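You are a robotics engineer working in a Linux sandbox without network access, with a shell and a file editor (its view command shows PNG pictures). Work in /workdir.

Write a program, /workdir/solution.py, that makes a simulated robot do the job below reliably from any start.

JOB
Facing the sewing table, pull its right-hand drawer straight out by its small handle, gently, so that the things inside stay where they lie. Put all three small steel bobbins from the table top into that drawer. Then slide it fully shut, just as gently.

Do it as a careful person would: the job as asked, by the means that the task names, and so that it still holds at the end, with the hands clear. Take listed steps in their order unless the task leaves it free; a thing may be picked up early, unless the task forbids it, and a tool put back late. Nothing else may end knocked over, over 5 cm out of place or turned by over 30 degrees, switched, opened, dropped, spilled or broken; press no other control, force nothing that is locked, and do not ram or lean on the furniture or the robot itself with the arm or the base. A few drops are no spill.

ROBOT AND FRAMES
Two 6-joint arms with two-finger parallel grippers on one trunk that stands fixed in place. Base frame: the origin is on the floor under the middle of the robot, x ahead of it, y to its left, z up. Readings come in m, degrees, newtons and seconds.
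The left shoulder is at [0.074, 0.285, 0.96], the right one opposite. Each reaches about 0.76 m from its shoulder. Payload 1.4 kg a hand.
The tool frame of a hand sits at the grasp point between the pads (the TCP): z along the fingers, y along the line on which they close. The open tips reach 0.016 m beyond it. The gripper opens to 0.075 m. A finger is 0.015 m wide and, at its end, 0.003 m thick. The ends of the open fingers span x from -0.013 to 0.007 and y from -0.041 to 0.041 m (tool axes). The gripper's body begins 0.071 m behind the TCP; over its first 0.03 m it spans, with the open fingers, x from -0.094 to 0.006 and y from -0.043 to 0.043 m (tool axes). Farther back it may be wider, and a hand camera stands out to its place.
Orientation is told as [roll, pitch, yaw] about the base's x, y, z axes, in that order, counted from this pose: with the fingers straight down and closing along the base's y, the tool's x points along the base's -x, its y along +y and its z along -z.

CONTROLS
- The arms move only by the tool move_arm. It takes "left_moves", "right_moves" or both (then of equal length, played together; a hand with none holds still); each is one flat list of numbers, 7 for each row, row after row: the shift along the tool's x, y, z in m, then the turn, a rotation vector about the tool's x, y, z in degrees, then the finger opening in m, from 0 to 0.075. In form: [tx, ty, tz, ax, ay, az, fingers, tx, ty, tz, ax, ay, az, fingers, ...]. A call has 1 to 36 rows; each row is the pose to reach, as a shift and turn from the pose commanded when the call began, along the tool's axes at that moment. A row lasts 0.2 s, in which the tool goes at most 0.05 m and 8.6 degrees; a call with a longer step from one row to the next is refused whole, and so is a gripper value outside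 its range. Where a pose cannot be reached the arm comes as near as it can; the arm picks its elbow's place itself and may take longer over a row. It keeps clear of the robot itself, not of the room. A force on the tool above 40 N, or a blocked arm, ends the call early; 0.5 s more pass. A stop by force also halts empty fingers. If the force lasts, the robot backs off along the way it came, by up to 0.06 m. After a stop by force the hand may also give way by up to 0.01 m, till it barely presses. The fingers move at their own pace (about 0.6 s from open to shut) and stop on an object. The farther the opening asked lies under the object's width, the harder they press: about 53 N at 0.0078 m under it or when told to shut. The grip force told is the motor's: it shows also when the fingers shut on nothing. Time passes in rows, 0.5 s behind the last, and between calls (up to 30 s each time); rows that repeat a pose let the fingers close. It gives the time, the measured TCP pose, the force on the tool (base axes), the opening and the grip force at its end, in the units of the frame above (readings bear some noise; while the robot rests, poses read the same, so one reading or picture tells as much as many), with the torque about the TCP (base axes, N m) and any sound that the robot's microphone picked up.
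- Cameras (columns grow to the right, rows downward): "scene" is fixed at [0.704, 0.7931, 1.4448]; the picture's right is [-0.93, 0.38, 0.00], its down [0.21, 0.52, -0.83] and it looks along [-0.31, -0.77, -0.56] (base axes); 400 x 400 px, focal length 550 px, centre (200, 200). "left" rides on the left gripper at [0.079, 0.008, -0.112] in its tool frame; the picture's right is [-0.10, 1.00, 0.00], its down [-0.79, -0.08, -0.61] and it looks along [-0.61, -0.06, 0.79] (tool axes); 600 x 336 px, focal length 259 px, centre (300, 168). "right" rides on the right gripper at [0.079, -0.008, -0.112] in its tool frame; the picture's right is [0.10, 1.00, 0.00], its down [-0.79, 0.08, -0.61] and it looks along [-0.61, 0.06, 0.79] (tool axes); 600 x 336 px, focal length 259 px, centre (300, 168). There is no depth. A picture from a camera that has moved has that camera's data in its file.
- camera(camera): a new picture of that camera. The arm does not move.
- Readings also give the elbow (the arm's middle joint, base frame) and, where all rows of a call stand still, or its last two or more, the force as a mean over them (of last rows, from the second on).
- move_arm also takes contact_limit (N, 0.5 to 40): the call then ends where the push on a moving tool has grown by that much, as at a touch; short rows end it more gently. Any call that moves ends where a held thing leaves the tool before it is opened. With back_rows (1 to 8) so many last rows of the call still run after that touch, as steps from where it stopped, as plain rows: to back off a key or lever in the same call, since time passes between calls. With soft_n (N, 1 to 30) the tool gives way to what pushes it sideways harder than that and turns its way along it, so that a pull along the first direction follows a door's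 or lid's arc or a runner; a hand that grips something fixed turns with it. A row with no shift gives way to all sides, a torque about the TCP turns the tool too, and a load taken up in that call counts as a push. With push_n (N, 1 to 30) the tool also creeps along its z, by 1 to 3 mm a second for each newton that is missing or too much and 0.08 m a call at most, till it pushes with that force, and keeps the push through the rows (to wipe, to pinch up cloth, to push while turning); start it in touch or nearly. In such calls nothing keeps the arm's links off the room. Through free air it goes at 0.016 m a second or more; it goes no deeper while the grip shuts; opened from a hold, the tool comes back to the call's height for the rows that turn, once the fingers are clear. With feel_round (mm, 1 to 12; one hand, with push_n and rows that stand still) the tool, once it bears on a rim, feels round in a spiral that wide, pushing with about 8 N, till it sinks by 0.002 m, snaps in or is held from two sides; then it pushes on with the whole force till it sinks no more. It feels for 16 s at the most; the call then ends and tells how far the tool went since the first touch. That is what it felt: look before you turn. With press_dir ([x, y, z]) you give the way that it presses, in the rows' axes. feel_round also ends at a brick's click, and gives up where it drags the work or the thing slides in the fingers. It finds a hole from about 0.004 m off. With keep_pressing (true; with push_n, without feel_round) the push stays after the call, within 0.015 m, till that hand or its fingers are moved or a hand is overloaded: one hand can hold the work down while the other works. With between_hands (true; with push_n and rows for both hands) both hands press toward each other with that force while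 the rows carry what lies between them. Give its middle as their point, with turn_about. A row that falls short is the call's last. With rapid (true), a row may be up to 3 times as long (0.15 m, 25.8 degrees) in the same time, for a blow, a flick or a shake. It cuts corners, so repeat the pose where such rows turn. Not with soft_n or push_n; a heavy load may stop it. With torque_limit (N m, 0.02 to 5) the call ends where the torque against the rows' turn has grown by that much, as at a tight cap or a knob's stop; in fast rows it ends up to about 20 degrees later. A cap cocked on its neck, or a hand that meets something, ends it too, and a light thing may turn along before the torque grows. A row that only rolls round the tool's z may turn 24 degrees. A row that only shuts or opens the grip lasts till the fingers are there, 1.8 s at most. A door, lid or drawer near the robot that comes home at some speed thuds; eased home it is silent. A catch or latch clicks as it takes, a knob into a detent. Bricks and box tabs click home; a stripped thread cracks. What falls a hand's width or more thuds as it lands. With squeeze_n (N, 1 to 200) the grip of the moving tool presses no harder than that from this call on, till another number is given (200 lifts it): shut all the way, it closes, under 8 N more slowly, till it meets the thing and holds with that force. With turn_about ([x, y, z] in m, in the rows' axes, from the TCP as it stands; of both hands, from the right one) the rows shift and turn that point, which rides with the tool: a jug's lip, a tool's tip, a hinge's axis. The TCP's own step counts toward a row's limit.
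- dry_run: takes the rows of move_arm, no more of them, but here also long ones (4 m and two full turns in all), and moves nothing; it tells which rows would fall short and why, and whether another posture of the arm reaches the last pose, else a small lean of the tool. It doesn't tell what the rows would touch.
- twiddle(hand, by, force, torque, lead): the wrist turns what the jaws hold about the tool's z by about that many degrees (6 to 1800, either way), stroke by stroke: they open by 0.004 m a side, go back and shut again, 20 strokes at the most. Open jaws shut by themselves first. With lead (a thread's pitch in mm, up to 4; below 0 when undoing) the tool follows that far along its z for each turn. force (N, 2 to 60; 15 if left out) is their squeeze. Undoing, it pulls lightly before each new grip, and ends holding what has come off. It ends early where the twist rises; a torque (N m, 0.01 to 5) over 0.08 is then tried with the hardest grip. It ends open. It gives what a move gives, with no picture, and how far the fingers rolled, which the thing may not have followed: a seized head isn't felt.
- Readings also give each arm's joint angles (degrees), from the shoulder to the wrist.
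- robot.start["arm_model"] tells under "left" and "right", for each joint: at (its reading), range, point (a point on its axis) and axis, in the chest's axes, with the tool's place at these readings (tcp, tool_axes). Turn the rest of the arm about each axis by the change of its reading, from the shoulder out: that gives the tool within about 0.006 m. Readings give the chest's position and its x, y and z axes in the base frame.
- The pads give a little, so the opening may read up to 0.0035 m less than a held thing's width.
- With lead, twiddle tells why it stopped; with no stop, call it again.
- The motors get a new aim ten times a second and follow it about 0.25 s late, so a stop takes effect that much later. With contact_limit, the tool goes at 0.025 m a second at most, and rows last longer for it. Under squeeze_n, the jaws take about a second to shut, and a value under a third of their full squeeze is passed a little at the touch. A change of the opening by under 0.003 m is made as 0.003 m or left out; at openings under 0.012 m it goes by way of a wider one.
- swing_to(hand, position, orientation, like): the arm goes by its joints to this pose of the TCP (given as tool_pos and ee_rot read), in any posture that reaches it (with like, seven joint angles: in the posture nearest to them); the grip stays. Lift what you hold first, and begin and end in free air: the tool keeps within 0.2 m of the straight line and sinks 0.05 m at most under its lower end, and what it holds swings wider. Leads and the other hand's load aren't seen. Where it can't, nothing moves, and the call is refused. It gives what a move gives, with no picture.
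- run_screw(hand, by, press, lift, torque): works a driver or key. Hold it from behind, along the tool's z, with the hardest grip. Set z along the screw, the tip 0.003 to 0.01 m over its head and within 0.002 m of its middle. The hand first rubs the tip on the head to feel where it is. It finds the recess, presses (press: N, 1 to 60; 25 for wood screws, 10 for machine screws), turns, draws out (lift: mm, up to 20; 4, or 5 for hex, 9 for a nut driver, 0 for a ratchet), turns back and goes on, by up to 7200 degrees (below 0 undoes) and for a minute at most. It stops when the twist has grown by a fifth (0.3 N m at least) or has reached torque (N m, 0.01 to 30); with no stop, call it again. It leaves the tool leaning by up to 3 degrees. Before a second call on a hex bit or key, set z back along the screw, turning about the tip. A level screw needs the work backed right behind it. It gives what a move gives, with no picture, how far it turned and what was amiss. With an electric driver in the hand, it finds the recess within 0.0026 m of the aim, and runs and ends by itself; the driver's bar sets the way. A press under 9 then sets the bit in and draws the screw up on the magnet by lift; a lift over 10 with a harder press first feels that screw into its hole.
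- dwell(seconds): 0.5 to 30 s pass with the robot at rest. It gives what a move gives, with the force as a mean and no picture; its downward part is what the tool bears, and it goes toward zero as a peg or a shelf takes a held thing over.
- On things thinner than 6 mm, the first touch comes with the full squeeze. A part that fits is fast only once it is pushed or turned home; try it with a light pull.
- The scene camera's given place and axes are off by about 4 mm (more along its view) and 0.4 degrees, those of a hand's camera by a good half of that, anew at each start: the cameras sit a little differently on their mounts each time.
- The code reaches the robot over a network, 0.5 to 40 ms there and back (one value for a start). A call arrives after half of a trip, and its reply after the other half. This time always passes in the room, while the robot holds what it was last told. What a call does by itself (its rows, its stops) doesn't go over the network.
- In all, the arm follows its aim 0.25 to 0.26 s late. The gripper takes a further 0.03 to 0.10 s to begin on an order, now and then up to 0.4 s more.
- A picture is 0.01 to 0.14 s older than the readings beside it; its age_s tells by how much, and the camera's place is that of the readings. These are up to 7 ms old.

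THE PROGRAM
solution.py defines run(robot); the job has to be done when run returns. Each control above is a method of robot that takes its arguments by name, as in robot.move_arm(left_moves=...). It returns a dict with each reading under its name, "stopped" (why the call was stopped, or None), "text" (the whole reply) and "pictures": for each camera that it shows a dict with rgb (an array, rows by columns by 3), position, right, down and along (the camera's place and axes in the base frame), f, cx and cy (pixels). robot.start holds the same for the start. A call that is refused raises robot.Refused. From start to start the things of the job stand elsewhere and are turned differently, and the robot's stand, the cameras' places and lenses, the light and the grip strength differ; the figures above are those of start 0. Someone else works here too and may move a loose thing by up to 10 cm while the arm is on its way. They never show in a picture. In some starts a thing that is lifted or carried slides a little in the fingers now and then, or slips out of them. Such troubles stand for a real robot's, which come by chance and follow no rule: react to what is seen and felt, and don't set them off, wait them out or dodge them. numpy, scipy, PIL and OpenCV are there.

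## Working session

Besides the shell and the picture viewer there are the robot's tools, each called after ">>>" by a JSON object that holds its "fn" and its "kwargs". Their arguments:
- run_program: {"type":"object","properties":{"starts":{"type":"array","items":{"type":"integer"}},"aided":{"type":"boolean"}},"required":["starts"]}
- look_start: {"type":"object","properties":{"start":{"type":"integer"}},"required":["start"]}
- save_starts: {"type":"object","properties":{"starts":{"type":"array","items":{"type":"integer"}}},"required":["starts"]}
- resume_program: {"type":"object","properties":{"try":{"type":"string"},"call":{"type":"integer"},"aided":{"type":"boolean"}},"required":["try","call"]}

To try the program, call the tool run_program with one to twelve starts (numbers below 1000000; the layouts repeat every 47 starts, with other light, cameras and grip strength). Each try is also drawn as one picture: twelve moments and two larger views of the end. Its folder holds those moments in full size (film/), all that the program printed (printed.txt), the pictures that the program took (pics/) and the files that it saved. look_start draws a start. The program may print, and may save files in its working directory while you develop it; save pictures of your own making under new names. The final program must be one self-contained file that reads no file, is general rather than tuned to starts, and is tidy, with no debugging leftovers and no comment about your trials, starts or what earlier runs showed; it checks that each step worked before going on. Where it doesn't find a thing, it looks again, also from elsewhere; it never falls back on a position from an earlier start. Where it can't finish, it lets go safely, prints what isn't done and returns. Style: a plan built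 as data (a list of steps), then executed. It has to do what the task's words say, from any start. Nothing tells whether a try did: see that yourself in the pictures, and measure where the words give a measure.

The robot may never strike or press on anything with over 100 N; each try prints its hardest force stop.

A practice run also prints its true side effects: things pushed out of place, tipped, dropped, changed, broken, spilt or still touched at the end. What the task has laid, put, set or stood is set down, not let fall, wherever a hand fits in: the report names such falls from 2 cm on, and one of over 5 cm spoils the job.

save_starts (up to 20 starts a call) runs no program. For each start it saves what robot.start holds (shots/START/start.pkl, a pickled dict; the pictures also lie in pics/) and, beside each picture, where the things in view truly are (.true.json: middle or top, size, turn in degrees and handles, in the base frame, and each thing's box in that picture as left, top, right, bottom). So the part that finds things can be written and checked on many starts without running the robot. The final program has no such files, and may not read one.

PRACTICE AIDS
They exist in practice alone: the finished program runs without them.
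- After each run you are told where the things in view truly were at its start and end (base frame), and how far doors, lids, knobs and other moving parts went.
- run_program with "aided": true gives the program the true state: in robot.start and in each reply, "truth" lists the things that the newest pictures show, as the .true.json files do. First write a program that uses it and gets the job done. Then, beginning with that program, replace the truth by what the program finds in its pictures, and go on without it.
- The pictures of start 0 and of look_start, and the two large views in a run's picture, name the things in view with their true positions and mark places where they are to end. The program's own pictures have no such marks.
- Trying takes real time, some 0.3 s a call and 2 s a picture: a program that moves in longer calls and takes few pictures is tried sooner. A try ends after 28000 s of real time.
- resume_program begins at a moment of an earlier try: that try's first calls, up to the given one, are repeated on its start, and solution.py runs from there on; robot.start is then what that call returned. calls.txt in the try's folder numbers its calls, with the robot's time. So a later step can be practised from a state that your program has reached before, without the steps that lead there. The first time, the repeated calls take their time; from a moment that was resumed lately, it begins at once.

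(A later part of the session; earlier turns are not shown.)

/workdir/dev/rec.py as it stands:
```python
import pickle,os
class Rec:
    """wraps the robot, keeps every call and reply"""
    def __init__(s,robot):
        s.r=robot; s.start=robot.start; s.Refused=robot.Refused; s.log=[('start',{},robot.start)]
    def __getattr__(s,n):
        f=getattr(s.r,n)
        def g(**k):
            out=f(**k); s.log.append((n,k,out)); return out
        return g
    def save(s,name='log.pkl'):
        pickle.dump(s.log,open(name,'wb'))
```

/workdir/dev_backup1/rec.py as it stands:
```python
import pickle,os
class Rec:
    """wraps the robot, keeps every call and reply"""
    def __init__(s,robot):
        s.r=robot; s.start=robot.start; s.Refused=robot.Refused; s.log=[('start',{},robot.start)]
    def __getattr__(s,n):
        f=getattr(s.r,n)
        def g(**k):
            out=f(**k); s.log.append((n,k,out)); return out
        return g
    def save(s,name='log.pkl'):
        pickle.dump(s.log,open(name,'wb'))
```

```bash
cd /workdir; cat dev/p3.py dev/p4.py
```

```text
# ---------------------------------------------------------------- clearance

def hand_balls(opening):
    """Balls (x, y, z, radius in the tool frame) that cover the fingers and the rest of a hand."""
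    fingers = []
    for z in (0.0135, 0.008, 0.0, -0.01, -0.022, -0.035, -0.048, -0.06):
        edge, thick = (np.interp(-z, -FINGER[:, 0], FINGER[:, k]) for k in (1, 2))
        for side in (-1, 1):
            middle, radius = side * (opening + thick) / 2, thick / 2
            fingers += [(x, middle, z, radius) for x in np.linspace(edge + radius, FINGER_BACK - radius, 3)]
    body = [(x, y, -0.084, 0.013) for x, y in zip(*grid([-0.081, -0.056, -0.031, -0.006], [-0.047, -0.024, 0, 0.024, 0.047]))]
    body += [(-0.044, 0, z, 0.034) for z in (-0.11, -0.14)]
    body += [(x, 0, -0.121, 0.012) for x in (0.0, 0.025, 0.05)]
    body += [(0.086, y, -0.121, 0.016) for y in (-0.008, 0.008)]
    return np.array(fingers), np.array(body)


def furniture(opened):
    """Boxes that the arms keep clear of, with the drawer pulled out so far."""
    (near, right, floor), (far, left, rim) = INSIDE
    drawer = [[FRONT[0], [near, *FRONT[1, 1:]]], [[near, right, FRONT[0, 2]], [far, left, floor]],
              [[near, right - WALL, floor], [far, right, rim]], [[near, left, floor], [far, left + WALL, rim]]]
    return [TOP, FRAME, LEG, LEFT_FRONT, MACHINE, WHEEL, BENCH + [0 * Z, 0.03 * Z], *(np.array(drawer) - opened * U)]


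def bobbin_box(centre):
    half = np.array([0.014, 0.014, BOBBIN_HEIGHT / 2])
    return np.array([centre - half, centre + half])


def handle_boxes(opened):
    bar = np.array([[-0.005, -0.055, -0.005], [0.005, 0.055, 0.005]])
    post = np.array([[0, -0.005, -0.005], [0.034, 0.005, 0.005]])
    return [box + HANDLE - opened * U for box in (bar, post + 0.05 * V, post - 0.05 * V)]


# ---------------------------------------------------------------- moving

class Arm:
    """Moves one arm by true poses in the table's frame."""

    STIFFNESS = np.array([80, 80, 80, 12, 10, 12])

    def __init__(self, robot, side, estimate):
        self.robot, self.side, self.estimate, self.chain = robot, side, estimate, estimate.chains[side]
        self.reply, self.opening = robot.start, WIDE
        self.command = self.home = self.angles

    def read(self, name):
        return self.reply[f"{self.side}_{name}"]

    @property
    def angles(self):
        return self.chain.angles(self.read("joint angles"))

    def at_rest(self):
        return np.abs(self.angles - self.home).max() < 0.1

    def pose(self, q=None):
        return self.estimate.tool(self.side, self.angles if q is None else q)

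    def distance(self, point):
        """How far a point lies from the shoulder."""
        origin, axes = self.estimate.table()
        return np.linalg.norm(origin + axes @ point - self.chain.base)

    def solve(self, position, tool):
        """Motor angles for true poses, and whether the arm reaches them."""
        origin, axes = self.estimate.table()
        q, spare = self.chain.solve(origin + position @ axes.T, axes @ tool)
        q = q - self.estimate.joint_error(self.side)
        bend = np.degrees(q[..., 2] + np.pi / 2 - self.chain.KINK)
        return q, (spare > 0.0005) & (bend > 8) & (self.chain.room(q) > 3)

    def gaps(self, q, opening, boxes, fingers_avoid=None):
        """How far the fingers, and how far the rest of the arm, stay from the boxes and the trunk."""
        origin, axes = self.estimate.table()
        elbow, end, wrist, _, tcp, tool = self.chain.links(q + self.estimate.joint_error(self.side))
        fingers, hand = hand_balls(opening)
        tips, rest = (tcp[..., None, :] + balls[:, :3] @ np.swapaxes(tool, -1, -2) for balls in (fingers, hand))
        rest = np.concatenate([rest, np.stack([wrist, end, (end + elbow) / 2, elbow], -2)], -2)
        radii = np.append(hand[:, 3], [0.055, 0.05, 0.045, 0.05])

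        def gap(centres, radii, boxes):
            return np.min([box_distance(centres, box) - radii for box in boxes], (0, -1))

        return (gap((tips - origin) @ axes, fingers[:, 3], fingers_avoid or boxes),
                np.minimum(gap((rest - origin) @ axes, radii, boxes), gap(rest, radii, TRUNK)))

    def play(self, commands, opening=None):
        """Sends motor angles, one set a row."""
        self.opening = self.opening if opening is None else min(opening, WIDE)
        for first in range(0, len(commands), 36):
            part = np.array(commands[first:first + 36])
            (tcp, tool), (places, tools) = self.chain.pose(self.command), self.chain.pose(part)
            turns = Rotation.from_matrix(tool.T @ tools).as_rotvec(degrees=True)
            rows = np.column_stack([(places - tcp) @ tool, turns, np.full(len(part), self.opening)])
            self.reply = self.robot.move_arm(**{self.side + "_moves": rows.ravel().tolist()})
            short = re.search(r"as far as the arm can: row (\d+)", self.reply["text"])
            if self.reply["stopped"]:
                self.command = self.angles
                raise Setback(f"the {self.side} arm was stopped ({self.reply['stopped']})")
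            if short:
                self.command = [self.command, *part][int(short[1]) - 1]
                raise Setback(f"the {self.side} arm does not reach a pose")
            self.command = part[-1]

    def lag(self, q):
        """How far friction lets the joints trail their commands; the shoulder's grows with the arm's reach."""
        reach = np.linalg.norm((self.chain.links(q)[2] - self.chain.base)[..., :2], axis=-1, keepdims=True)
        return np.radians([0.24, 0.15, 0.35, 0.33, 0.3, 0.3] + reach * [0, 1.45, 0, 0, 0, 0])

    def leads(self, path):
        """What the commands along a path must lead by to make up for the joints' friction.
        A joint that trails by more than expected keeps that lead for a while."""
        lead, leads = self.command - self.angles, []
        for step, lag in zip(np.diff([self.angles, *path], axis=0), self.lag(path)):
            fading = 0.04 * np.abs(step)
            lead = np.clip(lead + 8 * step, np.minimum(-lag, lead + fading), np.maximum(lag, lead - fading))
            leads.append(lead)
        return np.array(leads)

    def pace(self, path, speed):
        """Rows along a dense path of motor angles, starting and ending softly (speed in m/s)."""
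        places, tools = self.chain.pose(path)
        turns = Rotation.from_matrix(np.swapaxes(tools[:-1], 1, 2) @ tools[1:]).magnitude()
        steps = np.maximum(np.linalg.norm(np.diff(places, axis=0), axis=1), 0.33 * turns)
        way = np.concatenate([[0], np.cumsum(steps + 1e-9)])
        count = int(np.ceil(way[-1] / (0.2 * speed))) + 3
        rate = np.minimum(np.minimum(np.arange(count) + 1, count - np.arange(count)), 4)
        done = way[-1] * np.cumsum(rate) / rate.sum()
        return np.transpose([np.interp(done, way, joint) for joint in path.T])

    def follow(self, path, speed, opening=None):
        """Follows a path through free air, where the command cannot be far from the joints."""
        most = 2 * self.lag(self.angles) + 0.005
        self.command = self.angles + np.clip(self.command - self.angles, -most, most)
        rows = self.pace(path, speed)
        self.play(rows + self.leads(rows), opening)

    def line(self, position, tool=None):
        """Motor angles along the straight line to a true pose."""
        start, axes = self.pose()
        share = np.linspace(0, 1, 30)[:, None]
        turn = Rotation.from_matrix(axes.T @ (axes if tool is None else tool)).as_rotvec()
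        return self.solve(start + share * (position - start), axes @ Rotation.from_rotvec(share * turn).as_matrix())[0]

    def slide(self, position, tool=None, speed=0.08, opening=None):
        self.follow(self.line(position, tool), speed, opening)

    def settle(self, position, tool, tolerance=0.002):
        """Slides to a true pose, and again while friction leaves the hand beside it."""
        for speed in (0.05, 0.02, 0.02, 0.02):
            if np.linalg.norm(self.pose()[0] - position) > tolerance:
                self.slide(position, tool, speed)

    def travel(self, goal, boxes, opening=None, speed=0.18, margin=0.03):
        """Goes to these motor angles by the shortest way that keeps clear of the boxes."""
        widest = max(self.read("grip_width"), opening or 0)

        def detours(q):
            place, tool = self.pose(q)
            shifts = [0.05 * Z, 0.12 * Z, -0.06 * tool[:, 2], 0.1 * Z - 0.08 * tool[:, 2], 0.2 * Z - 0.1 * tool[:, 2]]
            vias, reached = self.solve(place + shifts, tool)
            return [[]] + [[via] for via in vias[reached]]

        ways = [[self.angles, *first, *middle, *last, goal] for middle in ([], [self.home])
                for first in detours(self.angles) for last in detours(goal)]
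        ways.sort(key=lambda way: np.linalg.norm(np.diff(way, axis=0), axis=1).sum() + 0.02 * len(way))
        best, top = None, -0.015
        for way in ways:
            path = np.vstack([np.linspace(a, b, 20) for a, b in zip(way, way[1:])])
            gaps = np.minimum(*self.gaps(path, widest, boxes))
            places = self.chain.pose(path)[0]
            from_ends = np.linalg.norm(places - places[[0, -1], None], axis=-1)
            wanted = np.minimum(margin, (gaps[[0, -1], None] + 0.2 * from_ends).min(0) - 0.002)
            if (gaps - wanted).min() > top:
                best, top = path, (gaps - wanted).min()
            if top >= 0:
                break
        if best is None:
            raise Setback(f"the {self.side} arm has no clear way")
        self.follow(best, speed, opening)

    def give(self, q, direction, guide):
        """How far the joints give to a newton along a direction, and how far the TCP does.
        The stiffer a guide (m/N) holds the TCP to its line, the more it spares the soft wrist."""
        q = np.asarray(q)[..., None, :]
        levers = (self.pose(q + 1e-5 * np.eye(6))[0] - self.pose(q)[0]) / 1e-5
        turns = levers / self.STIFFNESS[:, None]
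        force = np.linalg.inv(np.swapaxes(levers, -1, -2) @ turns + guide * np.eye(3)) @ direction
        turns = (turns @ force[..., None])[..., 0] / (force @ direction)[..., None]
        return turns, (turns * (levers @ direction)).sum(-1)

    def bear(self, shift, tool, force, speed, guide=1.0):
        """Moves the hand by a shift, with these tool axes, while it bears on something with a force."""
        share = np.linspace(0, 1, 60)[:, None]
        places = self.pose()[0] + share * shift
        path = self.solve(places, tool)[0]
        lag = self.lag(path)
        commands = path + np.clip(10 * (self.solve(places + 0.002 * unit(shift), tool)[0] - path), -lag, lag)
        if force.any():
            commands += np.linalg.norm(force) * self.give(path, unit(force), guide)[0]
        fade = np.clip(1 - share * max(1, np.linalg.norm(shift) / 0.01), 0, 1)
        self.play(self.pace(commands + fade * (self.command - commands[0]), speed))

    def relax(self):
        """Takes the load off the hand."""
        self.play(self.pace(np.linspace(self.command, self.angles, 10), 0.06))

    def grip(self, opening):
        self.play([self.command] * 2, opening)

    def photograph(self):
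        picture = self.robot.camera(camera=self.side)["pictures"][self.side]
        return Picture(picture, self.side, self.angles, self.read("grip_width"))

# ---------------------------------------------------------------- choosing poses

def enough(value, plenty):
    """Up to 1 as a margin grows to plenty; falls off steeply once the margin is gone."""
    share = value / plenty
    return np.where(share < 0, 3 * share, np.minimum(share, 1))


def best_of(arm, stops, tool, merit, opening, boxes, least, fingers_avoid=None):
    """Picks among candidates, each a tool orientation with a few TCP places (stops) to be reached
    while the fingers and the rest of the arm keep their least gaps to the boxes.
    Returns the best one's index (or None) and score."""
    q, reached = arm.solve(np.array(stops), tool)
    usable = np.flatnonzero(reached.all(0))
    q = q[:, usable]
    ease = enough(arm.chain.solve(*arm.chain.pose(q))[1].min(0), 0.015) + enough(arm.chain.room(q).min(0), 12)
    ease += merit[usable] - 0.05 * (q[0, :, 4:] ** 2).sum(1)
    best, top = None, -np.inf
    for part in np.array_split(np.argsort(-ease), len(ease) // 150 + 1):
        if not len(part) or ease[part[0]] + 2 < top:
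            break
        spare = np.min(arm.gaps(q[:, part], opening, boxes, fingers_avoid), 1) - np.array(least)[:, None]
        score = np.where(spare.min(0) < 0, -np.inf, ease[part] + enough(spare, 0.012).sum(0))
        if score.max() > top:
            best, top = usable[part[score.argmax()]], score.max()
    return best, top


def plan_view(arm, point, distance, boxes):
    """A pose from which the hand's camera sees a point well, from about this distance."""
    place, axes = arm.estimate.mount(arm.side)
    heading, dip, share = grid(np.arange(-60, 121, 10), np.arange(45, 91, 9), [0.85, 1, 1.2])
    tool = aim(heading, dip)
    ray = unit(axes @ [0, -0.3, 1])
    position = point - tool @ place - distance * share[:, None] * (tool @ ray)
    k, _ = best_of(arm, [position], tool, -((dip - 85) / 50) ** 2 - np.abs(share - 1), WIDE, boxes, (0.04, 0.04))
    return None if k is None else (position[k], tool[k])


def plan_handle(arm, opened):
    """The score, TCP (with the drawer shut) and tool axes for a hold on the handle over its whole way."""
    heading, dip, flip, along = grid(np.arange(-30, 61, 5), np.arange(0, 51, 5), [-1, 1], [-0.02, 0, 0.02])
    ahead = aim(heading, dip)[..., 2]
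    across = flip[:, None] * unit(np.cross(ahead, V))
    tool = np.stack([np.cross(across, ahead), across, ahead], -1)
    position = HANDLE + along[:, None] * V - tool @ [-0.003, 0, 0.002]
    stops = [position + 0.005 * U, position - opened / 2 * U, position - (opened + 0.05) * U, position - opened * U - 0.06 * ahead]
    merit = -0.2 * (heading / 45) ** 2 - 0.1 * ((dip - 25) / 25) ** 2 - 5 * np.abs(along)
    k, score = best_of(arm, stops, tool, merit, HANDLE_OPENING, furniture(0) + handle_boxes(0)[1:], (0.001, 0.012))
    if k is None:
        return None
    softness = arm.give(arm.solve(position[k] - opened / 2 * U, tool[k])[0], U, 1.0)[1]
    return score - 100 * softness, position[k], tool[k]


def pinch_place(centre, tool):
    """The TCP at which the pads hold a bobbin with the tips just off the table."""
    tips = hand_balls(BOBBIN_OPENING)[0]
    lowest = (tool[..., 2, :] @ tips[:, :3].T - tips[:, 3]).min(-1)
    position = centre - tool @ [-0.002, 0, 0.009]
    position[..., 2] = TOP_Z + 0.003 - lowest
    return position


def way_out(tool):
    """The direction in which a hand leaves a bobbin."""
    return unit(Z - tool[..., 2])


def plan_pinch(arm, centre, opened, things):
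    """The score, TCP and tool axes for picking up a bobbin, or None if it lies too far or too tight."""
    heading, dip = grid(np.arange(-45, 136, 7.5), np.arange(42, 91, 3))
    tool = aim(heading, dip)
    position = pinch_place(centre, tool)
    stops = [position, position + 0.025 * way_out(tool), position + 0.07 * way_out(tool), position + 0.025 * Z]
    merit = -0.3 * ((dip - 80) / 30) ** 2
    k, score = best_of(arm, stops, tool, merit, BOBBIN_OPENING, furniture(opened) + things, (0.001, 0.009), things + [MACHINE])
    return None if k is None else (score, position[k], tool[k])


def plan_set_down(arm, held, opened, stowed):
    """TCP and tool axes that stand the held bobbin on the drawer's floor."""
    front, grip_dip = INSIDE[0, 0] - opened, np.degrees(np.arcsin(-held.tool[2, 2]))
    u, v, heading, dip = grid(np.arange(front + 0.045, -0.05, 0.02), np.arange(-0.2, 0.03, 0.02),
                              np.arange(30, 136, 15), np.arange(55, 91, 7))
    tool, tilt = aim(heading, dip), np.radians(np.abs(dip - grip_dip))
    height = BOBBIN_HEIGHT / 2 * np.cos(tilt) + BOBBIN_RADIUS * np.sin(tilt)
    centre = np.column_stack([u, v, INSIDE[0, 2] + height + 0.004])
    position = centre - tool @ held.place
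    tips = hand_balls(BOBBIN_OPENING)[0]
    position[:, 2] = np.maximum(position[:, 2], INSIDE[0, 2] + 0.003 - (tool[:, 2] @ tips[:, :3].T - tips[:, 3]).min(-1))
    apart = np.min([np.linalg.norm(centre - other, axis=1) for other in stowed] + [np.ones(len(u))], 0)
    merit = enough(apart - 0.035, 0.02) + enough(v - INSIDE[0, 1] - 0.03, 0.04) - (tilt / 0.7) ** 2 - 0.5 * np.hypot(u, v + 0.14)
    boxes = furniture(opened) + [bobbin_box(other) for other in stowed]
    walls = [box for box in boxes if box[1, 2] > INSIDE[0, 2]]
    k, _ = best_of(arm, [position + up * Z for up in (0, 0.04, 0.08, 0.13)], tool, merit, BOBBIN_OPENING, boxes, (0.008, 0.01), walls)
    if k is None:
        raise Setback("there is no place within reach in the drawer")
    return position[k], tool[k]


def plan_drag(arm, centre, opened, things, beyond):
    """TCP, tool axes and shift for drawing a bobbin to where it can be gripped, under shut fingertips
    that reach so far beyond its middle.  None if they do not get there."""
    heading, dip, roll = grid(np.arange(0, 91, 5), np.arange(22, 70, 3), np.arange(-80, 81, 20))
    tool, tips = aim(heading, dip, roll), hand_balls(0)[0][:6]
    heights = tool[:, 2] @ tips[:, :3].T - tips[:, 3]
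    low = np.exp((heights.min(1, keepdims=True) - heights) / 0.0007)
    contact = np.einsum("nij,nj->ni", tool, low @ tips[:, :3] / low.sum(1, keepdims=True))
    over = centre + beyond * spin(2, np.radians(heading))[..., 0] - contact
    over[:, 2] = TOP_Z + BOBBIN_HEIGHT - heights.min(1)

    plans = []
    for way, length in zip(*grid(np.arange(150, 301, 15), [0.045, 0.075, 0.11])):
        shift = length * spin(2, np.radians(way))[:, 0]
        track = centre + np.linspace(0.15, 1, 9)[:, None] * shift
        free = min(box_distance(track, box).min() for box in things + [MACHINE]) - BOBBIN_RADIUS
        if free < 0.002 or box_distance(track[-1, :2], TOP[:, :2]) > -0.035:
            continue
        position = over - 0.003 * unit(shift)
        stops = [position, position + 0.05 * way_out(tool), position + shift / 2, position + shift]
        merit = dip / 100 - 0.1 * (roll / 60) ** 2 - 1.5 * np.cos(np.radians(way - heading))
        k, score = best_of(arm, stops, tool, merit, 0, furniture(opened) + things, (-0.004, 0.003), things + [MACHINE])
        if k is not None:
            pinch = plan_pinch(arm, centre + 0.85 * shift, opened, things)
            gain = arm.distance(centre) - arm.distance(centre + shift)
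            score += enough(free, 0.015) + (pinch[0] - 2 * length if pinch else 10 * gain)
            plans.append((score, position[k], tool[k], shift))
    return max(plans, key=lambda plan: plan[0])[1:] if plans else None
```

```bash
cd /workdir; cat dev/p5.py; cat dev/dbg.py
```

```text
# ---------------------------------------------------------------- the job

class Job:
    """What the robot knows of the job, and the actions that the plan is made of."""

    # Places high above any furniture: x, y, z in the base frame, heading and dip.  The last is the arm's rest.
    LOOKOUTS = {"left": [(0.38, 0.12, 1.0, -30, 62), (0.36, 0.32, 1.02, -35, 60)],
                "right": [(0.38, -0.10, 1.03, -5, 75), (0.36, -0.30, 1.06, 5, 75)]}
    # Points of the table top to look at for bobbins, with the camera's distance.
    SEARCH = [(0.16, -0.2, 0.36), (0.27, -0.17, 0.3), (0.12, -0.02, 0.33), (0.38, -0.27, 0.36), (0.06, -0.27, 0.27)]

    def __init__(self, robot):
        self.robot = robot
        chains = {side: Chain(robot.start, side) for side in ("left", "right")}
        self.estimate = Estimate(robot.start, chains)
        self.arms = {side: Arm(robot, side, self.estimate) for side in chains}
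        self.picker = self.arms["right"]
        self.outlooks, self.on_top, self.stowed, self.cushion = [], [], [], Cushion()
        self.table_found = self.home_felt = False
        self.hold = self.at_handle = self.held = None

    # ------------------------------------------------------------ looking

    @property
    def opened(self):
        return self.estimate["drawer"][0]

    def things(self, without=None):
        """Boxes round the loose things on the table top."""
        return self.cushion.boxes + [bobbin_box(centre) for centre in self.on_top if centre is not without]

    def obstacles(self):
        return furniture(self.opened) + handle_boxes(self.opened) + self.things()

    def look(self, arm):
        picture = arm.photograph()
        self.estimate.see_table(picture)
        self.cushion.see(picture, *self.estimate.camera(picture))
        return picture

    def go(self, arm, position, tool, **options):
        arm.travel(arm.solve(position, tool)[0], self.obstacles(), **options)

    def rest(self, arm):
        if not arm.at_rest():
            arm.travel(arm.home, self.obstacles(), WIDE)

    def find_table(self):
        """Looks out with both hands and the scene camera; each further time from other places."""
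        again = len(self.outlooks) // 5
        for side, arm in self.arms.items():
            for x, y, z, heading, dip in self.LOOKOUTS[side]:
                arm.home = arm.chain.solve(np.array([x, y, z + 0.02 * again]), aim(heading - 12 * again, dip + 4 * again))[0]
                arm.follow(np.linspace(arm.angles, arm.home, 20), 0.18, WIDE)
                self.outlooks.append(arm.photograph())
                self.estimate.see_fingers(self.outlooks[-1])
        self.outlooks.append(Picture(self.robot.camera(camera="scene")["pictures"]["scene"]))
        self.table_found = self.estimate.locate_table(self.outlooks)

    def take_stock(self, picture, least):
        """Notes which bobbins a picture shows on the table and in the drawer."""
        eye, axes = self.estimate.camera(picture)
        top = Overview(picture, eye, axes, np.array([TOP[0], [0.5, 0.2, TOP_Z]]), [MACHINE] + self.cushion.boxes)
        floor = np.array([INSIDE[0] - self.opened * U, [0.1, INSIDE[1, 1], INSIDE[0, 2]]])
        drawer = Overview(picture, eye, axes, floor, furniture(self.opened))
        self.on_top, self.stowed = top.revise(self.on_top, least), drawer.revise(self.stowed, least)

    def view(self, point, distance, least=Overview.SURE):
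        """Looks at a point with the picking hand."""
        pose = plan_view(self.picker, np.array(point), distance, self.obstacles())
        if pose:
            self.go(self.picker, *pose, opening=WIDE)
            self.take_stock(self.look(self.picker), least)

    def find_bobbins(self):
        """Looks round until all three are accounted for; the second round takes any that stands on edge."""
        for least in (Overview.SURE, Overview.LIKELY):
            for u, v, distance in self.SEARCH:
                if len(self.on_top) + len(self.stowed) >= 3 and self.on_top:
                    return
                self.view((u, v, TOP_Z), distance, least)
            if self.on_top:
                return
            for v in (-0.14, 0.08):
                self.view((-0.06, v, INSIDE[0, 2]), 0.35, least)
            if len(self.stowed) >= 3:
                return

    # ------------------------------------------------------------ the drawer

    def take_handle(self):
        """Grips the handle with the arm that reaches it best."""
        if self.hold is None:
            holds = [(*plan, arm) for arm in self.arms.values() for plan in [plan_handle(arm, PULL)] if plan]
            if not holds:
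                raise Setback("neither arm reaches the handle")
            self.hold = max(holds, key=lambda hold: hold[0])[1:]
        position, tool, arm = self.hold
        for other in self.arms.values():
            if other is not arm:
                self.rest(other)
        self.go(arm, position - self.opened * U - 0.06 * tool[:, 2] + 0.02 * Z, tool, opening=WIDE)
        self.look(arm)
        arm.slide(position - self.opened * U - 0.03 * tool[:, 2], tool, opening=HANDLE_OPENING)
        self.look(arm)
        self.at_handle = arm
        arm.settle(position - self.opened * U, tool, 0.003)
        arm.grip(0)
        self.check_handle()
        arm.relax()

    def check_handle(self):
        if not 0.006 < self.at_handle.read("grip_width") < 0.016:
            raise Setback("the handle is not in the fingers")

    def leave_handle(self):
        arm, self.at_handle = self.at_handle, None
        arm.relax()
        arm.grip(HANDLE_OPENING)
        position, tool = arm.pose()
        arm.slide(position - 0.06 * tool[:, 2])
        self.look(arm)

    def nudge_drawer(self, distance, force, speed):
        """Leads the handle so far into the table with this force.  The soft arm trails its command,
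        so this returns how far the handle fell short, and the force that this has added."""
        arm = self.at_handle
        before = arm.pose()[0]
        try:
            arm.bear(distance * U, self.hold[1], force * U, speed, RUNNER)
        finally:
            went = (arm.pose()[0] - before) @ U
            self.estimate.shift("drawer", -went, 0.03 * abs(went))
        self.check_handle()
        return distance - went, (distance - went) / arm.give(arm.angles, U, RUNNER)[1]

    def slide_drawer(self, goal):
        """Slides the drawer slowly to this opening, and returns the force that it took."""
        way, force, stretch = np.sign(self.opened - goal), 0, 0.005
        for _ in range(40):
            left = way * (self.opened - goal)
            if left < 0.004:
                return force
            step = min(stretch, left)
            short, added = self.nudge_drawer(way * step, way * force, np.clip(step, 0.01, 0.04))
            force = np.clip(force + np.clip(way * added, -5, 5), 0, STRONGEST)
            stretch = 2.5 * stretch if way * short < 0.5 * step else 0.01
        raise Setback("the drawer does not slide")

    def open_drawer(self):
        self.take_handle()
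        self.slide_drawer(PULL)
        self.leave_handle()

    def shut_drawer(self):
        """Slides the drawer nearly shut, then eases it on, 2 N at a time, until it stands and the push grows."""
        self.take_handle()
        sliding = force = self.slide_drawer(min(0.012, self.opened))
        pushes = []
        for _ in range(60):
            gained = 2 + self.nudge_drawer(1e-5, force + 2, 0.003)[1]
            force = np.clip(force + gained, 0, STRONGEST + 6)
            push = np.linalg.norm(self.at_handle.read("contact_force"))
            if gained < 1:
                sliding = force
                pushes.append(push)
            grown = max(force - sliding, push - np.median(pushes or [push]) - 2)
            self.home_felt = gained >= 1 and (grown > (4.5 if self.opened < 0.005 else 16) or push > 33)
            if self.home_felt:
                break
        self.leave_handle()

    # ------------------------------------------------------------ the bobbins

    def forget(self, bobbin):
        self.on_top = [centre for centre in self.on_top if centre is not bobbin]

    def sight(self, expected):
        """Measures the bobbin that was expected here.  Returns its entry in the list, or None if it is not there."""
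        picture = self.look(self.picker)
        if self.estimate.see_bobbin(picture, expected):
            self.on_top.append(self.estimate.bobbin())
        else:
            self.take_stock(picture, Overview.SURE)
        self.forget(expected)
        distance, k = nearest(expected, self.on_top)
        return self.on_top[k] if distance < 0.007 else None

    def close_in(self, bobbin, position, tool, opening):
        """Comes down to a pose by a bobbin, which is measured twice on the way.
        Returns its entry in the list, or None if it lies elsewhere."""
        offset = position - bobbin
        self.picker.grip(opening)
        self.go(self.picker, position + 0.06 * way_out(tool), tool, margin=0.02)
        bobbin = self.sight(bobbin)
        if bobbin is None:
            return None
        self.picker.slide(bobbin + offset + 0.022 * way_out(tool), tool)
        return self.sight(bobbin)

    def draw_nearer(self, bobbin):
        """Draws a bobbin that cannot be gripped where it lies toward the arm, under the shut fingertips."""
        arm = self.picker
        plans = (plan_drag(arm, bobbin, self.opened, self.things(bobbin), beyond) for beyond in (0.01, 0.004, -0.003))
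        plan = next(filter(None, plans), None)
        if plan is None:
            raise Setback("a bobbin lies out of reach")
        position, tool, shift = plan
        offset = position - bobbin
        bobbin = self.close_in(bobbin, position, tool, 0)
        if bobbin is None:
            return
        arm.settle(bobbin + offset + 0.005 * Z, tool)
        self.forget(bobbin)
        arm.bear(-0.005 * Z, tool, -DRAG_PRESS * Z, 0.02)
        arm.bear(shift, tool, -DRAG_PRESS * Z, 0.03)
        arm.relax()
        arm.slide(arm.pose()[0] + 0.05 * way_out(tool), speed=0.05)
        self.view(bobbin + shift / 2, 0.3)

    def pick(self):
        """Lifts the nearest bobbin."""
        arm = self.picker
        self.rest(self.arms["left"])
        for _ in range(5):
            self.find_bobbins()
            if not self.on_top:
                return
            bobbin = min(self.on_top, key=arm.distance)
            pinch = plan_pinch(arm, bobbin, self.opened, self.things(bobbin))
            if pinch is None:
                self.draw_nearer(bobbin)
                continue
            _, position, tool = pinch
            offset = position - bobbin
            bobbin = self.close_in(bobbin, position, tool, BOBBIN_OPENING)
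            if bobbin is not None:
                break
        else:
            raise Setback("the hand does not get to a bobbin")
        arm.settle(bobbin + offset, tool)
        arm.grip(0)
        position, tool = arm.pose()
        self.held = Held((bobbin - position) @ tool * [1, 0, 1], position, tool)
        self.check_bobbin()
        self.forget(bobbin)
        arm.slide(position + 0.026 * Z, speed=0.05)
        self.check_bobbin()

    def has_bobbin(self):
        return self.held is not None and 0.009 < self.picker.read("grip_width") < 0.033

    def check_bobbin(self):
        if not self.has_bobbin():
            raise Setback("the bobbin is not in the fingers")

    def set_down(self, position, tool):
        """Lowers the held bobbin, lets go of it and lifts the hand.  Returns where the bobbin stands."""
        arm = self.picker
        arm.slide(position, tool, 0.03)
        arm.settle(position, tool, 0.004)
        self.check_bobbin()
        centre = arm.pose()[0] + tool @ self.held.place
        self.held = None
        arm.grip(arm.read("grip_width") + 0.012)
        arm.slide(position + 0.05 * Z, tool, 0.05)
        return centre

    def stow_bobbin(self):
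        """Carries a bobbin low over the table and the drawer, and stands it on the drawer's floor."""
        arm = self.picker
        if self.held is None:
            self.pick()
        if self.held is None:
            return
        position, tool = plan_set_down(arm, self.held, self.opened, self.stowed)
        edge = np.array([0.04, np.clip(position[1], -0.18, -0.12), self.held.position[2] + 0.026])
        for goal in (edge, position + 0.025 * Z):
            self.go(arm, goal, tool if arm.solve(goal, tool)[1] else self.held.tool, speed=0.12, margin=0.012)
            self.check_bobbin()
        self.stowed.append(self.set_down(position, tool))
        arm.slide(position + 0.13 * Z, tool)
        self.view(self.stowed[-1], 0.3)

    # ------------------------------------------------------------ setbacks and the end

    def regroup(self):
        """Frees the hands after a setback.  A bobbin that is still held stays in the fingers."""
        if self.at_handle:
            self.leave_handle()
        elif self.table_found and not self.has_bobbin():
            self.held, arm = None, self.picker
            arm.relax()
            arm.grip(max(BOBBIN_OPENING, arm.read("grip_width")))
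            position, tool = arm.pose()
            if position[2] < TOP_Z + 0.1:
                self.go(arm, position + 0.08 * way_out(tool), tool, speed=0.08)
            self.take_stock(self.look(arm), Overview.SURE)

    def put_back(self):
        """Stands a bobbin that could not be stowed where it was taken from."""
        if self.has_bobbin():
            _, position, tool = self.held
            self.go(self.picker, position + 0.026 * Z, tool, speed=0.1, margin=0.012)
            self.on_top.append(self.set_down(position, tool))

    def withdraw(self):
        for arm in self.arms.values():
            self.rest(arm)


Held = namedtuple("Held", "place position tool")
Step = namedtuple("Step", "task act done tries vital")


def make_plan(job):
    def stowed(count):
        return lambda: len(job.stowed) >= count and len(job.on_top) <= 3 - count

    return [
        Step("find the sewing table", job.find_table, lambda: job.table_found, 3, True),
        Step("pull the drawer out", job.open_drawer, lambda: job.opened > PULL - 0.03, 4, True),
        *(Step(f"put bobbin {count} of 3 in", job.stow_bobbin, stowed(count), 5, False) for count in (1, 2, 3)),
        Step("get the fingers free", job.put_back, lambda: not job.has_bobbin(), 2, False),
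        Step("slide the drawer shut", job.shut_drawer, lambda: job.home_felt and job.opened < 0.004, 4, False),
        Step("take the hands clear", job.withdraw, lambda: all(arm.at_rest() for arm in job.arms.values()), 3, False),
    ]


def attempt(job, task, act):
    try:
        act()
        return True
    except (Setback, job.robot.Refused) as trouble:
        print(f"While trying to {task}: {trouble}.")
        return False


def carry_out(job, step):
    for _ in range(step.tries):
        if not step.done() and not attempt(job, step.task, step.act):
            attempt(job, "free the hands", job.regroup)
    return step.done()


def run(robot):
    job = Job(robot)
    plan, undone = make_plan(job), []
    for number, step in enumerate(plan):
        if not carry_out(job, step):
            undone += plan[number:-1] if step.vital else [step]
            if step.vital:
                carry_out(job, plan[-1])
                break
    print("Not done: " + "; ".join(step.task for step in undone) + "." if undone else "All steps are done.")
# development wrapper: logging and (optionally) the true table place
from rec import Rec
import time,pickle
np.set_printoptions(precision=1,suppress=True,linewidth=200)
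_run=run
def _wrap(cls,name,show):
    f=getattr(cls,name)
    def g(self,*a,**k):
        out=f(self,*a,**k); show(self,out,*a,**k); return out
    setattr(cls,name,g)
def _n(): return f'#{len(_R.log)-1}'
_wrap(Estimate,'see_table',lambda e,o,p,*a,**k: len(_R.log)<12 or print(_n(),' table',p.side,o,'dr %.1f'%(e['drawer'][0]*1e3),'place',e['table']*[1e3,1e3,57.3]))
_wrap(Estimate,'fit_edges',lambda e,o,*a: setattr(e,'_share',o[2].mean()))
_wrap(Estimate,'see_bobbin',lambda e,o,p,s: print(_n(),' bobbin %.2f'%e._share,s[:2]*1e3,e['bobbin']*1e3))
_wrap(Job,'take_stock',lambda j,o,*a,**k: print(_n(),' top',*[b[:2]*1e3 for b in j.on_top],'in',*[b[:2]*1e3 for b in j.stowed],'cu',*[b.mean(0)[:2]*1e3 for b in j.cushion.boxes]))
def _sl(a,o,position,*x,**k): print(_n(),'slide',a.side,position*1e3,'err',(a.pose()[0]-position)*1e3,'F',np.array(a.read('contact_force'))@a.estimate.table()[1],'w %.1f'%(a.read('grip_width')*1e3),a.reply['stopped'] or '',*[l for l in a.reply['text'].split('\n') if not l.startswith(('left','right','chest','time'))])
_wrap(Arm,'slide',_sl)
_wrap(Arm,'travel',lambda a,o,g,*x,**k: _sl(a,o,a.pose(g)[0]) )
_wrap(Arm,'grip',lambda a,o,w,**k: print(_n(),'grip',w,a.read('grip_width'),a.pose()[0]*1e3,'dip %.0f'%np.degrees(np.arcsin(-a.pose()[1][2,2]))))
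def _extra(a): return [l for l in a.reply['text'].split('\n') if not l.startswith(('left','right','chest','time'))]
_wrap(Arm,'bear',lambda a,o,sh,t,f,sp,*g: print(_n(),'bear',sh*1e3,'f',f,'at',a.pose()[0]*1e3,'F',np.array(a.read('contact_force'))@a.estimate.table()[1],'rot',Rotation.from_matrix(a.pose()[1]@t.T).as_rotvec(degrees=True),*_extra(a)))
def _pl(a,o,*x,**k):
    if _extra(a) and not _extra(a)[0].startswith('stops so far'): print('note',_n(),*_extra(a))
_wrap(Arm,'play',_pl)
_quiet=False
_S=[]
_wrap(Job,'look',lambda j,o,a: _S.append(dict(i=len(_R.log)-1,side=a.side,mean=j.estimate.mean.copy(),cov=j.estimate.cov.copy(),top=copy.deepcopy(j.on_top),stowed=copy.deepcopy(j.stowed),cushion=copy.deepcopy(j.cushion.boxes))))
_wrap(Job,'find_table',lambda j,o: print(_n(),'found',j.table_found,j.estimate['table']*[1e3,1e3,57.3]))
def _tb(j,*a):
    if 'truth' in j.robot.start:
        H=[np.array(t['handles'][0]) for t in j.robot.start['truth'] if t['name']=='sewing table right drawer'][0]
        o=[o for n,k,o in _R.log if n=='camera'][-1]; print(_n(),'  true',*[((np.array(t['centre'])-H*[1,1,0])@spin(2,-np.pi/4))*1e3 for t in o['truth'] if t['name']=='bobbin'])
_wrap(Job,'take_stock',_tb); _wrap(Job,'sight',_tb)
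if MODE=='drag':
    def make_plan(job):
        def far():
            job.rest(job.arms['left']); job.find_bobbins()
            for _ in range(3):
                b=max(job.on_top,key=job.picker.distance); job.on_top=[c for c in job.on_top]
                if plan_pinch(job.picker,b,0,job.things(b)): print('pinchable now',b*1e3); return
                print('drag',b*1e3); job.draw_nearer(b)
        n=[0]
        def once(): n[0]+=1; return n[0]>1
        return [Step("find the sewing table", job.find_table, lambda: job.table_found, 3, True),Step('drag',far,once,1,False)]
def run(robot):
    global _R
    _R=Rec(robot); _out=sys.stdout; sys.stdout=open('trace.txt','w')
    try: _run(_R)
    finally:
        _R.save(); pickle.dump(_S,open('states.pkl','wb')); sys.stdout.close(); sys.stdout=_out; print(*[l for l in open('trace.txt') if not l.startswith(('#','true'))],sep='',end='')
```

```bash
cd /workdir; ls runs | tail -20; cat dev/lib.py dev/rec.py dev/t_shut.py; tail -45 runs/018_*72*/trace.txt | cut -c1-220
```

```text
013_start47
014_start47
015_start47
016_start48
016_start50
016_start57
016_start58
016_start64
016_start81
017_start128
017_start70
017_start87
018_start134
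018_start175
018_start60
018_start67
018_start72
018_start73
018_start77
018_start95
import sys,pickle
sys.path.insert(0,'/workdir/dev')
exec(''.join(open(f'/workdir/dev/{k}.py').read() for k in ('p1','p2','p3','p4','p5')))
np.set_printoptions(precision=2,suppress=True,linewidth=200)
def load(run): return pickle.load(open(f'/workdir/runs/{run}/log.pkl','rb'))
def commands(log,side):
    """commanded poses after each call, by composing rows"""
    ch=Chain(log[0][2],side); p,R=ch.pose(ch.angles(log[0][2][side+'_joint angles'])); out=[]
    for n,k,o in log:
        m=k.get(side+'_moves')
        if m is not None:
            r=np.array(m).reshape(-1,7)[-1]; p=p+R@r[:3]; R=R@Rotation.from_rotvec(r[3:6],degrees=True).as_matrix()
        out.append((p,R))
    return ch,out
import types,glob,os
def states(run): return pickle.load(open(f'/workdir/runs/{run}/states.pkl','rb'))
def to_table(log):
    H=[np.array(t['handles'][0]) for t in log[0][2]['truth'] if t['name']=='sewing table right drawer'][0]
    return lambda p: (np.array(p)-H*[1,1,0])@spin(2,-np.pi/4)
def last_move(log,i):
    while log[i][0]=='camera': i-=1
    return log[i][2]
def restore(job,s):
    e=job.estimate; e.mean,e.cov=s['mean'].copy(),s['cov'].copy()
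    job.on_top,job.stowed,job.cushion=copy.deepcopy((s['top'],s['stowed'],s['cushion'])); job.table_found=True
def picture_at(job,log,s):
    o=last_move(log,s['i']); side=s['side']
    p=Picture(log[s['i']][2]['pictures'][side],side,job.arms[side].chain.angles(o[side+'_joint angles']),o[side+'_grip_width'])
    job.estimate.hide_hand(p); return p
import pickle,os
class Rec:
    """wraps the robot, keeps every call and reply"""
    def __init__(s,robot):
        s.r=robot; s.start=robot.start; s.Refused=robot.Refused; s.log=[('start',{},robot.start)]
    def __getattr__(s,n):
        f=getattr(s.r,n)
        def g(**k):
            out=f(**k); s.log.append((n,k,out)); return out
        return g
    def save(s,name='log.pkl'):
        pickle.dump(s.log,open(name,'wb'))
from lib import *
for run in sorted(glob.glob('/workdir/runs/018_*')):
    run=os.path.basename(run); log=load(run); S=states(run); job=Job(types.SimpleNamespace(start=log[0][2])); e=job.estimate
    k=[k for k in range(1,len(S)) if S[k]['mean'][3]<.02 and S[k-1]['mean'][3]>.2][0]; out=[]
    for prior in (-0.008,0,0.008,0.016):
        e.mean,e.cov=S[k-1]['mean'].copy(),S[k-1]['cov'].copy(); e.last[S[k-1]['side']]=picture_at(job,log,S[k-1]).angles
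        e.reset('drawer',[prior],[0.008]); r=e.see_table(picture_at(job,log,S[k])); out.append('%.1f±%.1f %s'%(e['drawer'][0]*1e3,e.cov[3,3]**.5*1e3,r))
    print(run,S[k]['side'],S[k]['i'],*out,sep='  ')
#94 bear [10.  0.  0.] f [2.9 0.  0. ] at [-246.6   -2.   671.9] F [-12.2  -0.7   5.3] rot [ 0.  -0.2 -0.2]
#95 bear [10.  0.  0.] f [7.9 0.  0. ] at [-245.5   -2.   672. ] F [-17.1  -0.4   8.1] rot [-0.1 -0.5 -0.4]
#96 bear [10.  0.  0.] f [12.9  0.   0. ] at [-239.8   -2.8  672.1] F [-17.3   1.9   6.6] rot [-0.1 -0.4 -0.6]
#97 bear [25.  0.  0.] f [16.  0.  0.] at [-216.1   -2.6  672. ] F [-18.    1.7   7.4] rot [ 0.1 -0.  -0.2]
#98 bear [62.5  0.   0. ] f [16.8  0.   0. ] at [-152.9   -3.   671.7] F [-17.7  -0.7   8.1] rot [ 0.  -0.1 -0. ]
#99 bear [139.5   0.    0. ] f [16.4  0.   0. ] at [-13.5  -2.2 672.3] F [-19.5  -0.8   9.3] rot [ 0.1 -0.2  0.3]
#100 bear [0. 0. 0.] f [18.4  0.   0. ] at [-13.   -1.7 672.7] F [-18.3   0.9   7.3] rot [ 0.2 -0.3  0.4]
#101 bear [0. 0. 0.] f [20.1  0.   0. ] at [ -9.5  -2.1 671.8] F [-13.5   2.7   4.8] rot [ 0.2 -0.   0.7]
#102 bear [0. 0. 0.] f [19.4  0.   0. ] at [ -6.5  -2.  671.7] F [-20.4  -0.7   9.7] rot [0.3 0.1 0.8]
#103 bear [0. 0. 0.] f [19.1  0.   0. ] at [ -5.2  -2.5 671.5] F [-19.2  -1.1   9. ] rot [0.3 0.1 0.7]
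#104 bear [0. 0. 0.] f [20.1  0.   0. ] at [ -2.6  -1.7 671.4] F [-18.7  -0.6   8.9] rot [0.2 0.2 0.8]
note #105 heard: thud
#105 bear [0. 0. 0.] f [20.  0.  0.] at [  0.8  -1.9 671.9] F [-18.   -1.5   7.6] rot [0.3 0.1 0.8] heard: thud
#106 bear [0. 0. 0.] f [19.4  0.   0. ] at [  1.5  -1.9 671.9] F [-23.4  -3.6  11.8] rot [0.2 0.  0.7]
#107 bear [0. 0. 0.] f [20.8  0.   0. ] at [  1.8  -1.8 672. ] F [-24.7  -2.8  11.1] rot [ 0.1 -0.1  0.2]
#109 grip 0.036 0.0357 [ -0.8   0.6 672.4] dip 15
#110 slide left [-58.   10.6 687.5] err [-0.8 -0.5 -4. ] F [ 4.7  1.8 -5.2] w 35.7 
#111  table left (51, 6) dr 7.6 place [628.3   6.1 -45.4]
#112 slide left [-67.1   7.4 706.2] err [-0.6  0.4 -0.7] F [ 3.9  2.1 -3.4] w 74.7 
#113  table left (49, 17) dr 5.5 place [628.2   6.2 -45.4]
#114 slide left [-36.4   2.4 678.4] err [-0.9 -0.5 -0.2] F [-3.2 -1.   4. ] w 35.7 
#115  table left (52, 5) dr 5.7 place [628.1   6.3 -45.4]
#116 slide left [ -8.   -2.6 670.6] err [-1.5  0.1 -1.5] F [-10.6  -5.4   8.9] w 35.7 
#117 grip 0 0.0099 [ -8.3  -2.4 670.8] dip 15
#119 bear [0. 0. 0.] f [2. 0. 0.] at [ -7.5  -2.8 671.2] F [-4.6 -0.2  3. ] rot [-0.  -0.2  0.2]
#120 bear [0. 0. 0.] f [3.8 0.  0. ] at [ -7.6  -2.  670.9] F [-6.4 -0.9  3.6] rot [-0.  -0.3  0.1]
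#121 bear [0. 0. 0.] f [5.9 0.  0. ] at [ -7.5  -3.  670.2] F [-8.5 -1.2  5.5] rot [-0.1 -0.2  0.1]
#122 bear [0. 0. 0.] f [7.9 0.  0. ] at [ -6.6  -2.9 670.8] F [-3.7  2.8 -1.2] rot [-0.  -0.4 -0.1]
#124 grip 0.036 0.0357 [ -7.8  -2.1 671.6] dip 14
#125 slide left [-64.9   8.4 686.6] err [-1.7  0.4 -3.3] F [ 3.9  1.6 -4. ] w 35.7 
#126  table left (48, 10) dr 5.0 place [628.1   6.3 -45.4]
#127 slide left [-64.5   7.4 706.2] err [-0.7 -1.9 -1.9] F [ 1.9  2.1 -4.7] w 74.7 
#128  table left (58, 12) dr 4.2 place [628.1   6.4 -45.4]
#129 slide left [-35.1   2.4 678.4] err [-1.3 -0.8 -0. ] F [-4.9 -2.2  4.9] w 35.7 
#130  table left (49, 6) dr 3.8 place [628.    6.4 -45.4]
#131 slide left [ -6.2  -2.6 670.6] err [-1.2 -0.8 -1.1] F [-10.6  -5.2   9.2] w 35.7 
#132 grip 0 0.0099 [ -6.5  -3.3 671.1] dip 15
#134 bear [0. 0. 0.] f [2. 0. 0.] at [ -6.6  -3.2 671. ] F [-7.8 -2.1  5.3] rot [-0.2  0.1  0. ]
#135 bear [0. 0. 0.] f [4.1 0.  0. ] at [ -5.7  -3.5 671.4] F [-8.7 -2.8  5.4] rot [-0.1  0.1  0.1]
#136 bear [0. 0. 0.] f [5.4 0.  0. ] at [ -5.6  -3.8 671.2] F [-14.3  -4.1   7.9] rot [-0.1 -0.1 -0.1]
#138 grip 0.036 0.0357 [ -6.2  -2.1 671.6] dip 15
#139 slide left [-63.3   8.1 687. ] err [ 0.2  0.2 -3.1] F [ 4.4  2.  -4.9] w 35.7 
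#140  table left (50, 6) dr 3.0 place [628.    6.3 -45.4]
#141 slide left [-419.1   22.8 1013.1] err [-0.3 -0.2  0.7] F [3.  2.7 2.1] w 74.7 
All steps are done.
```

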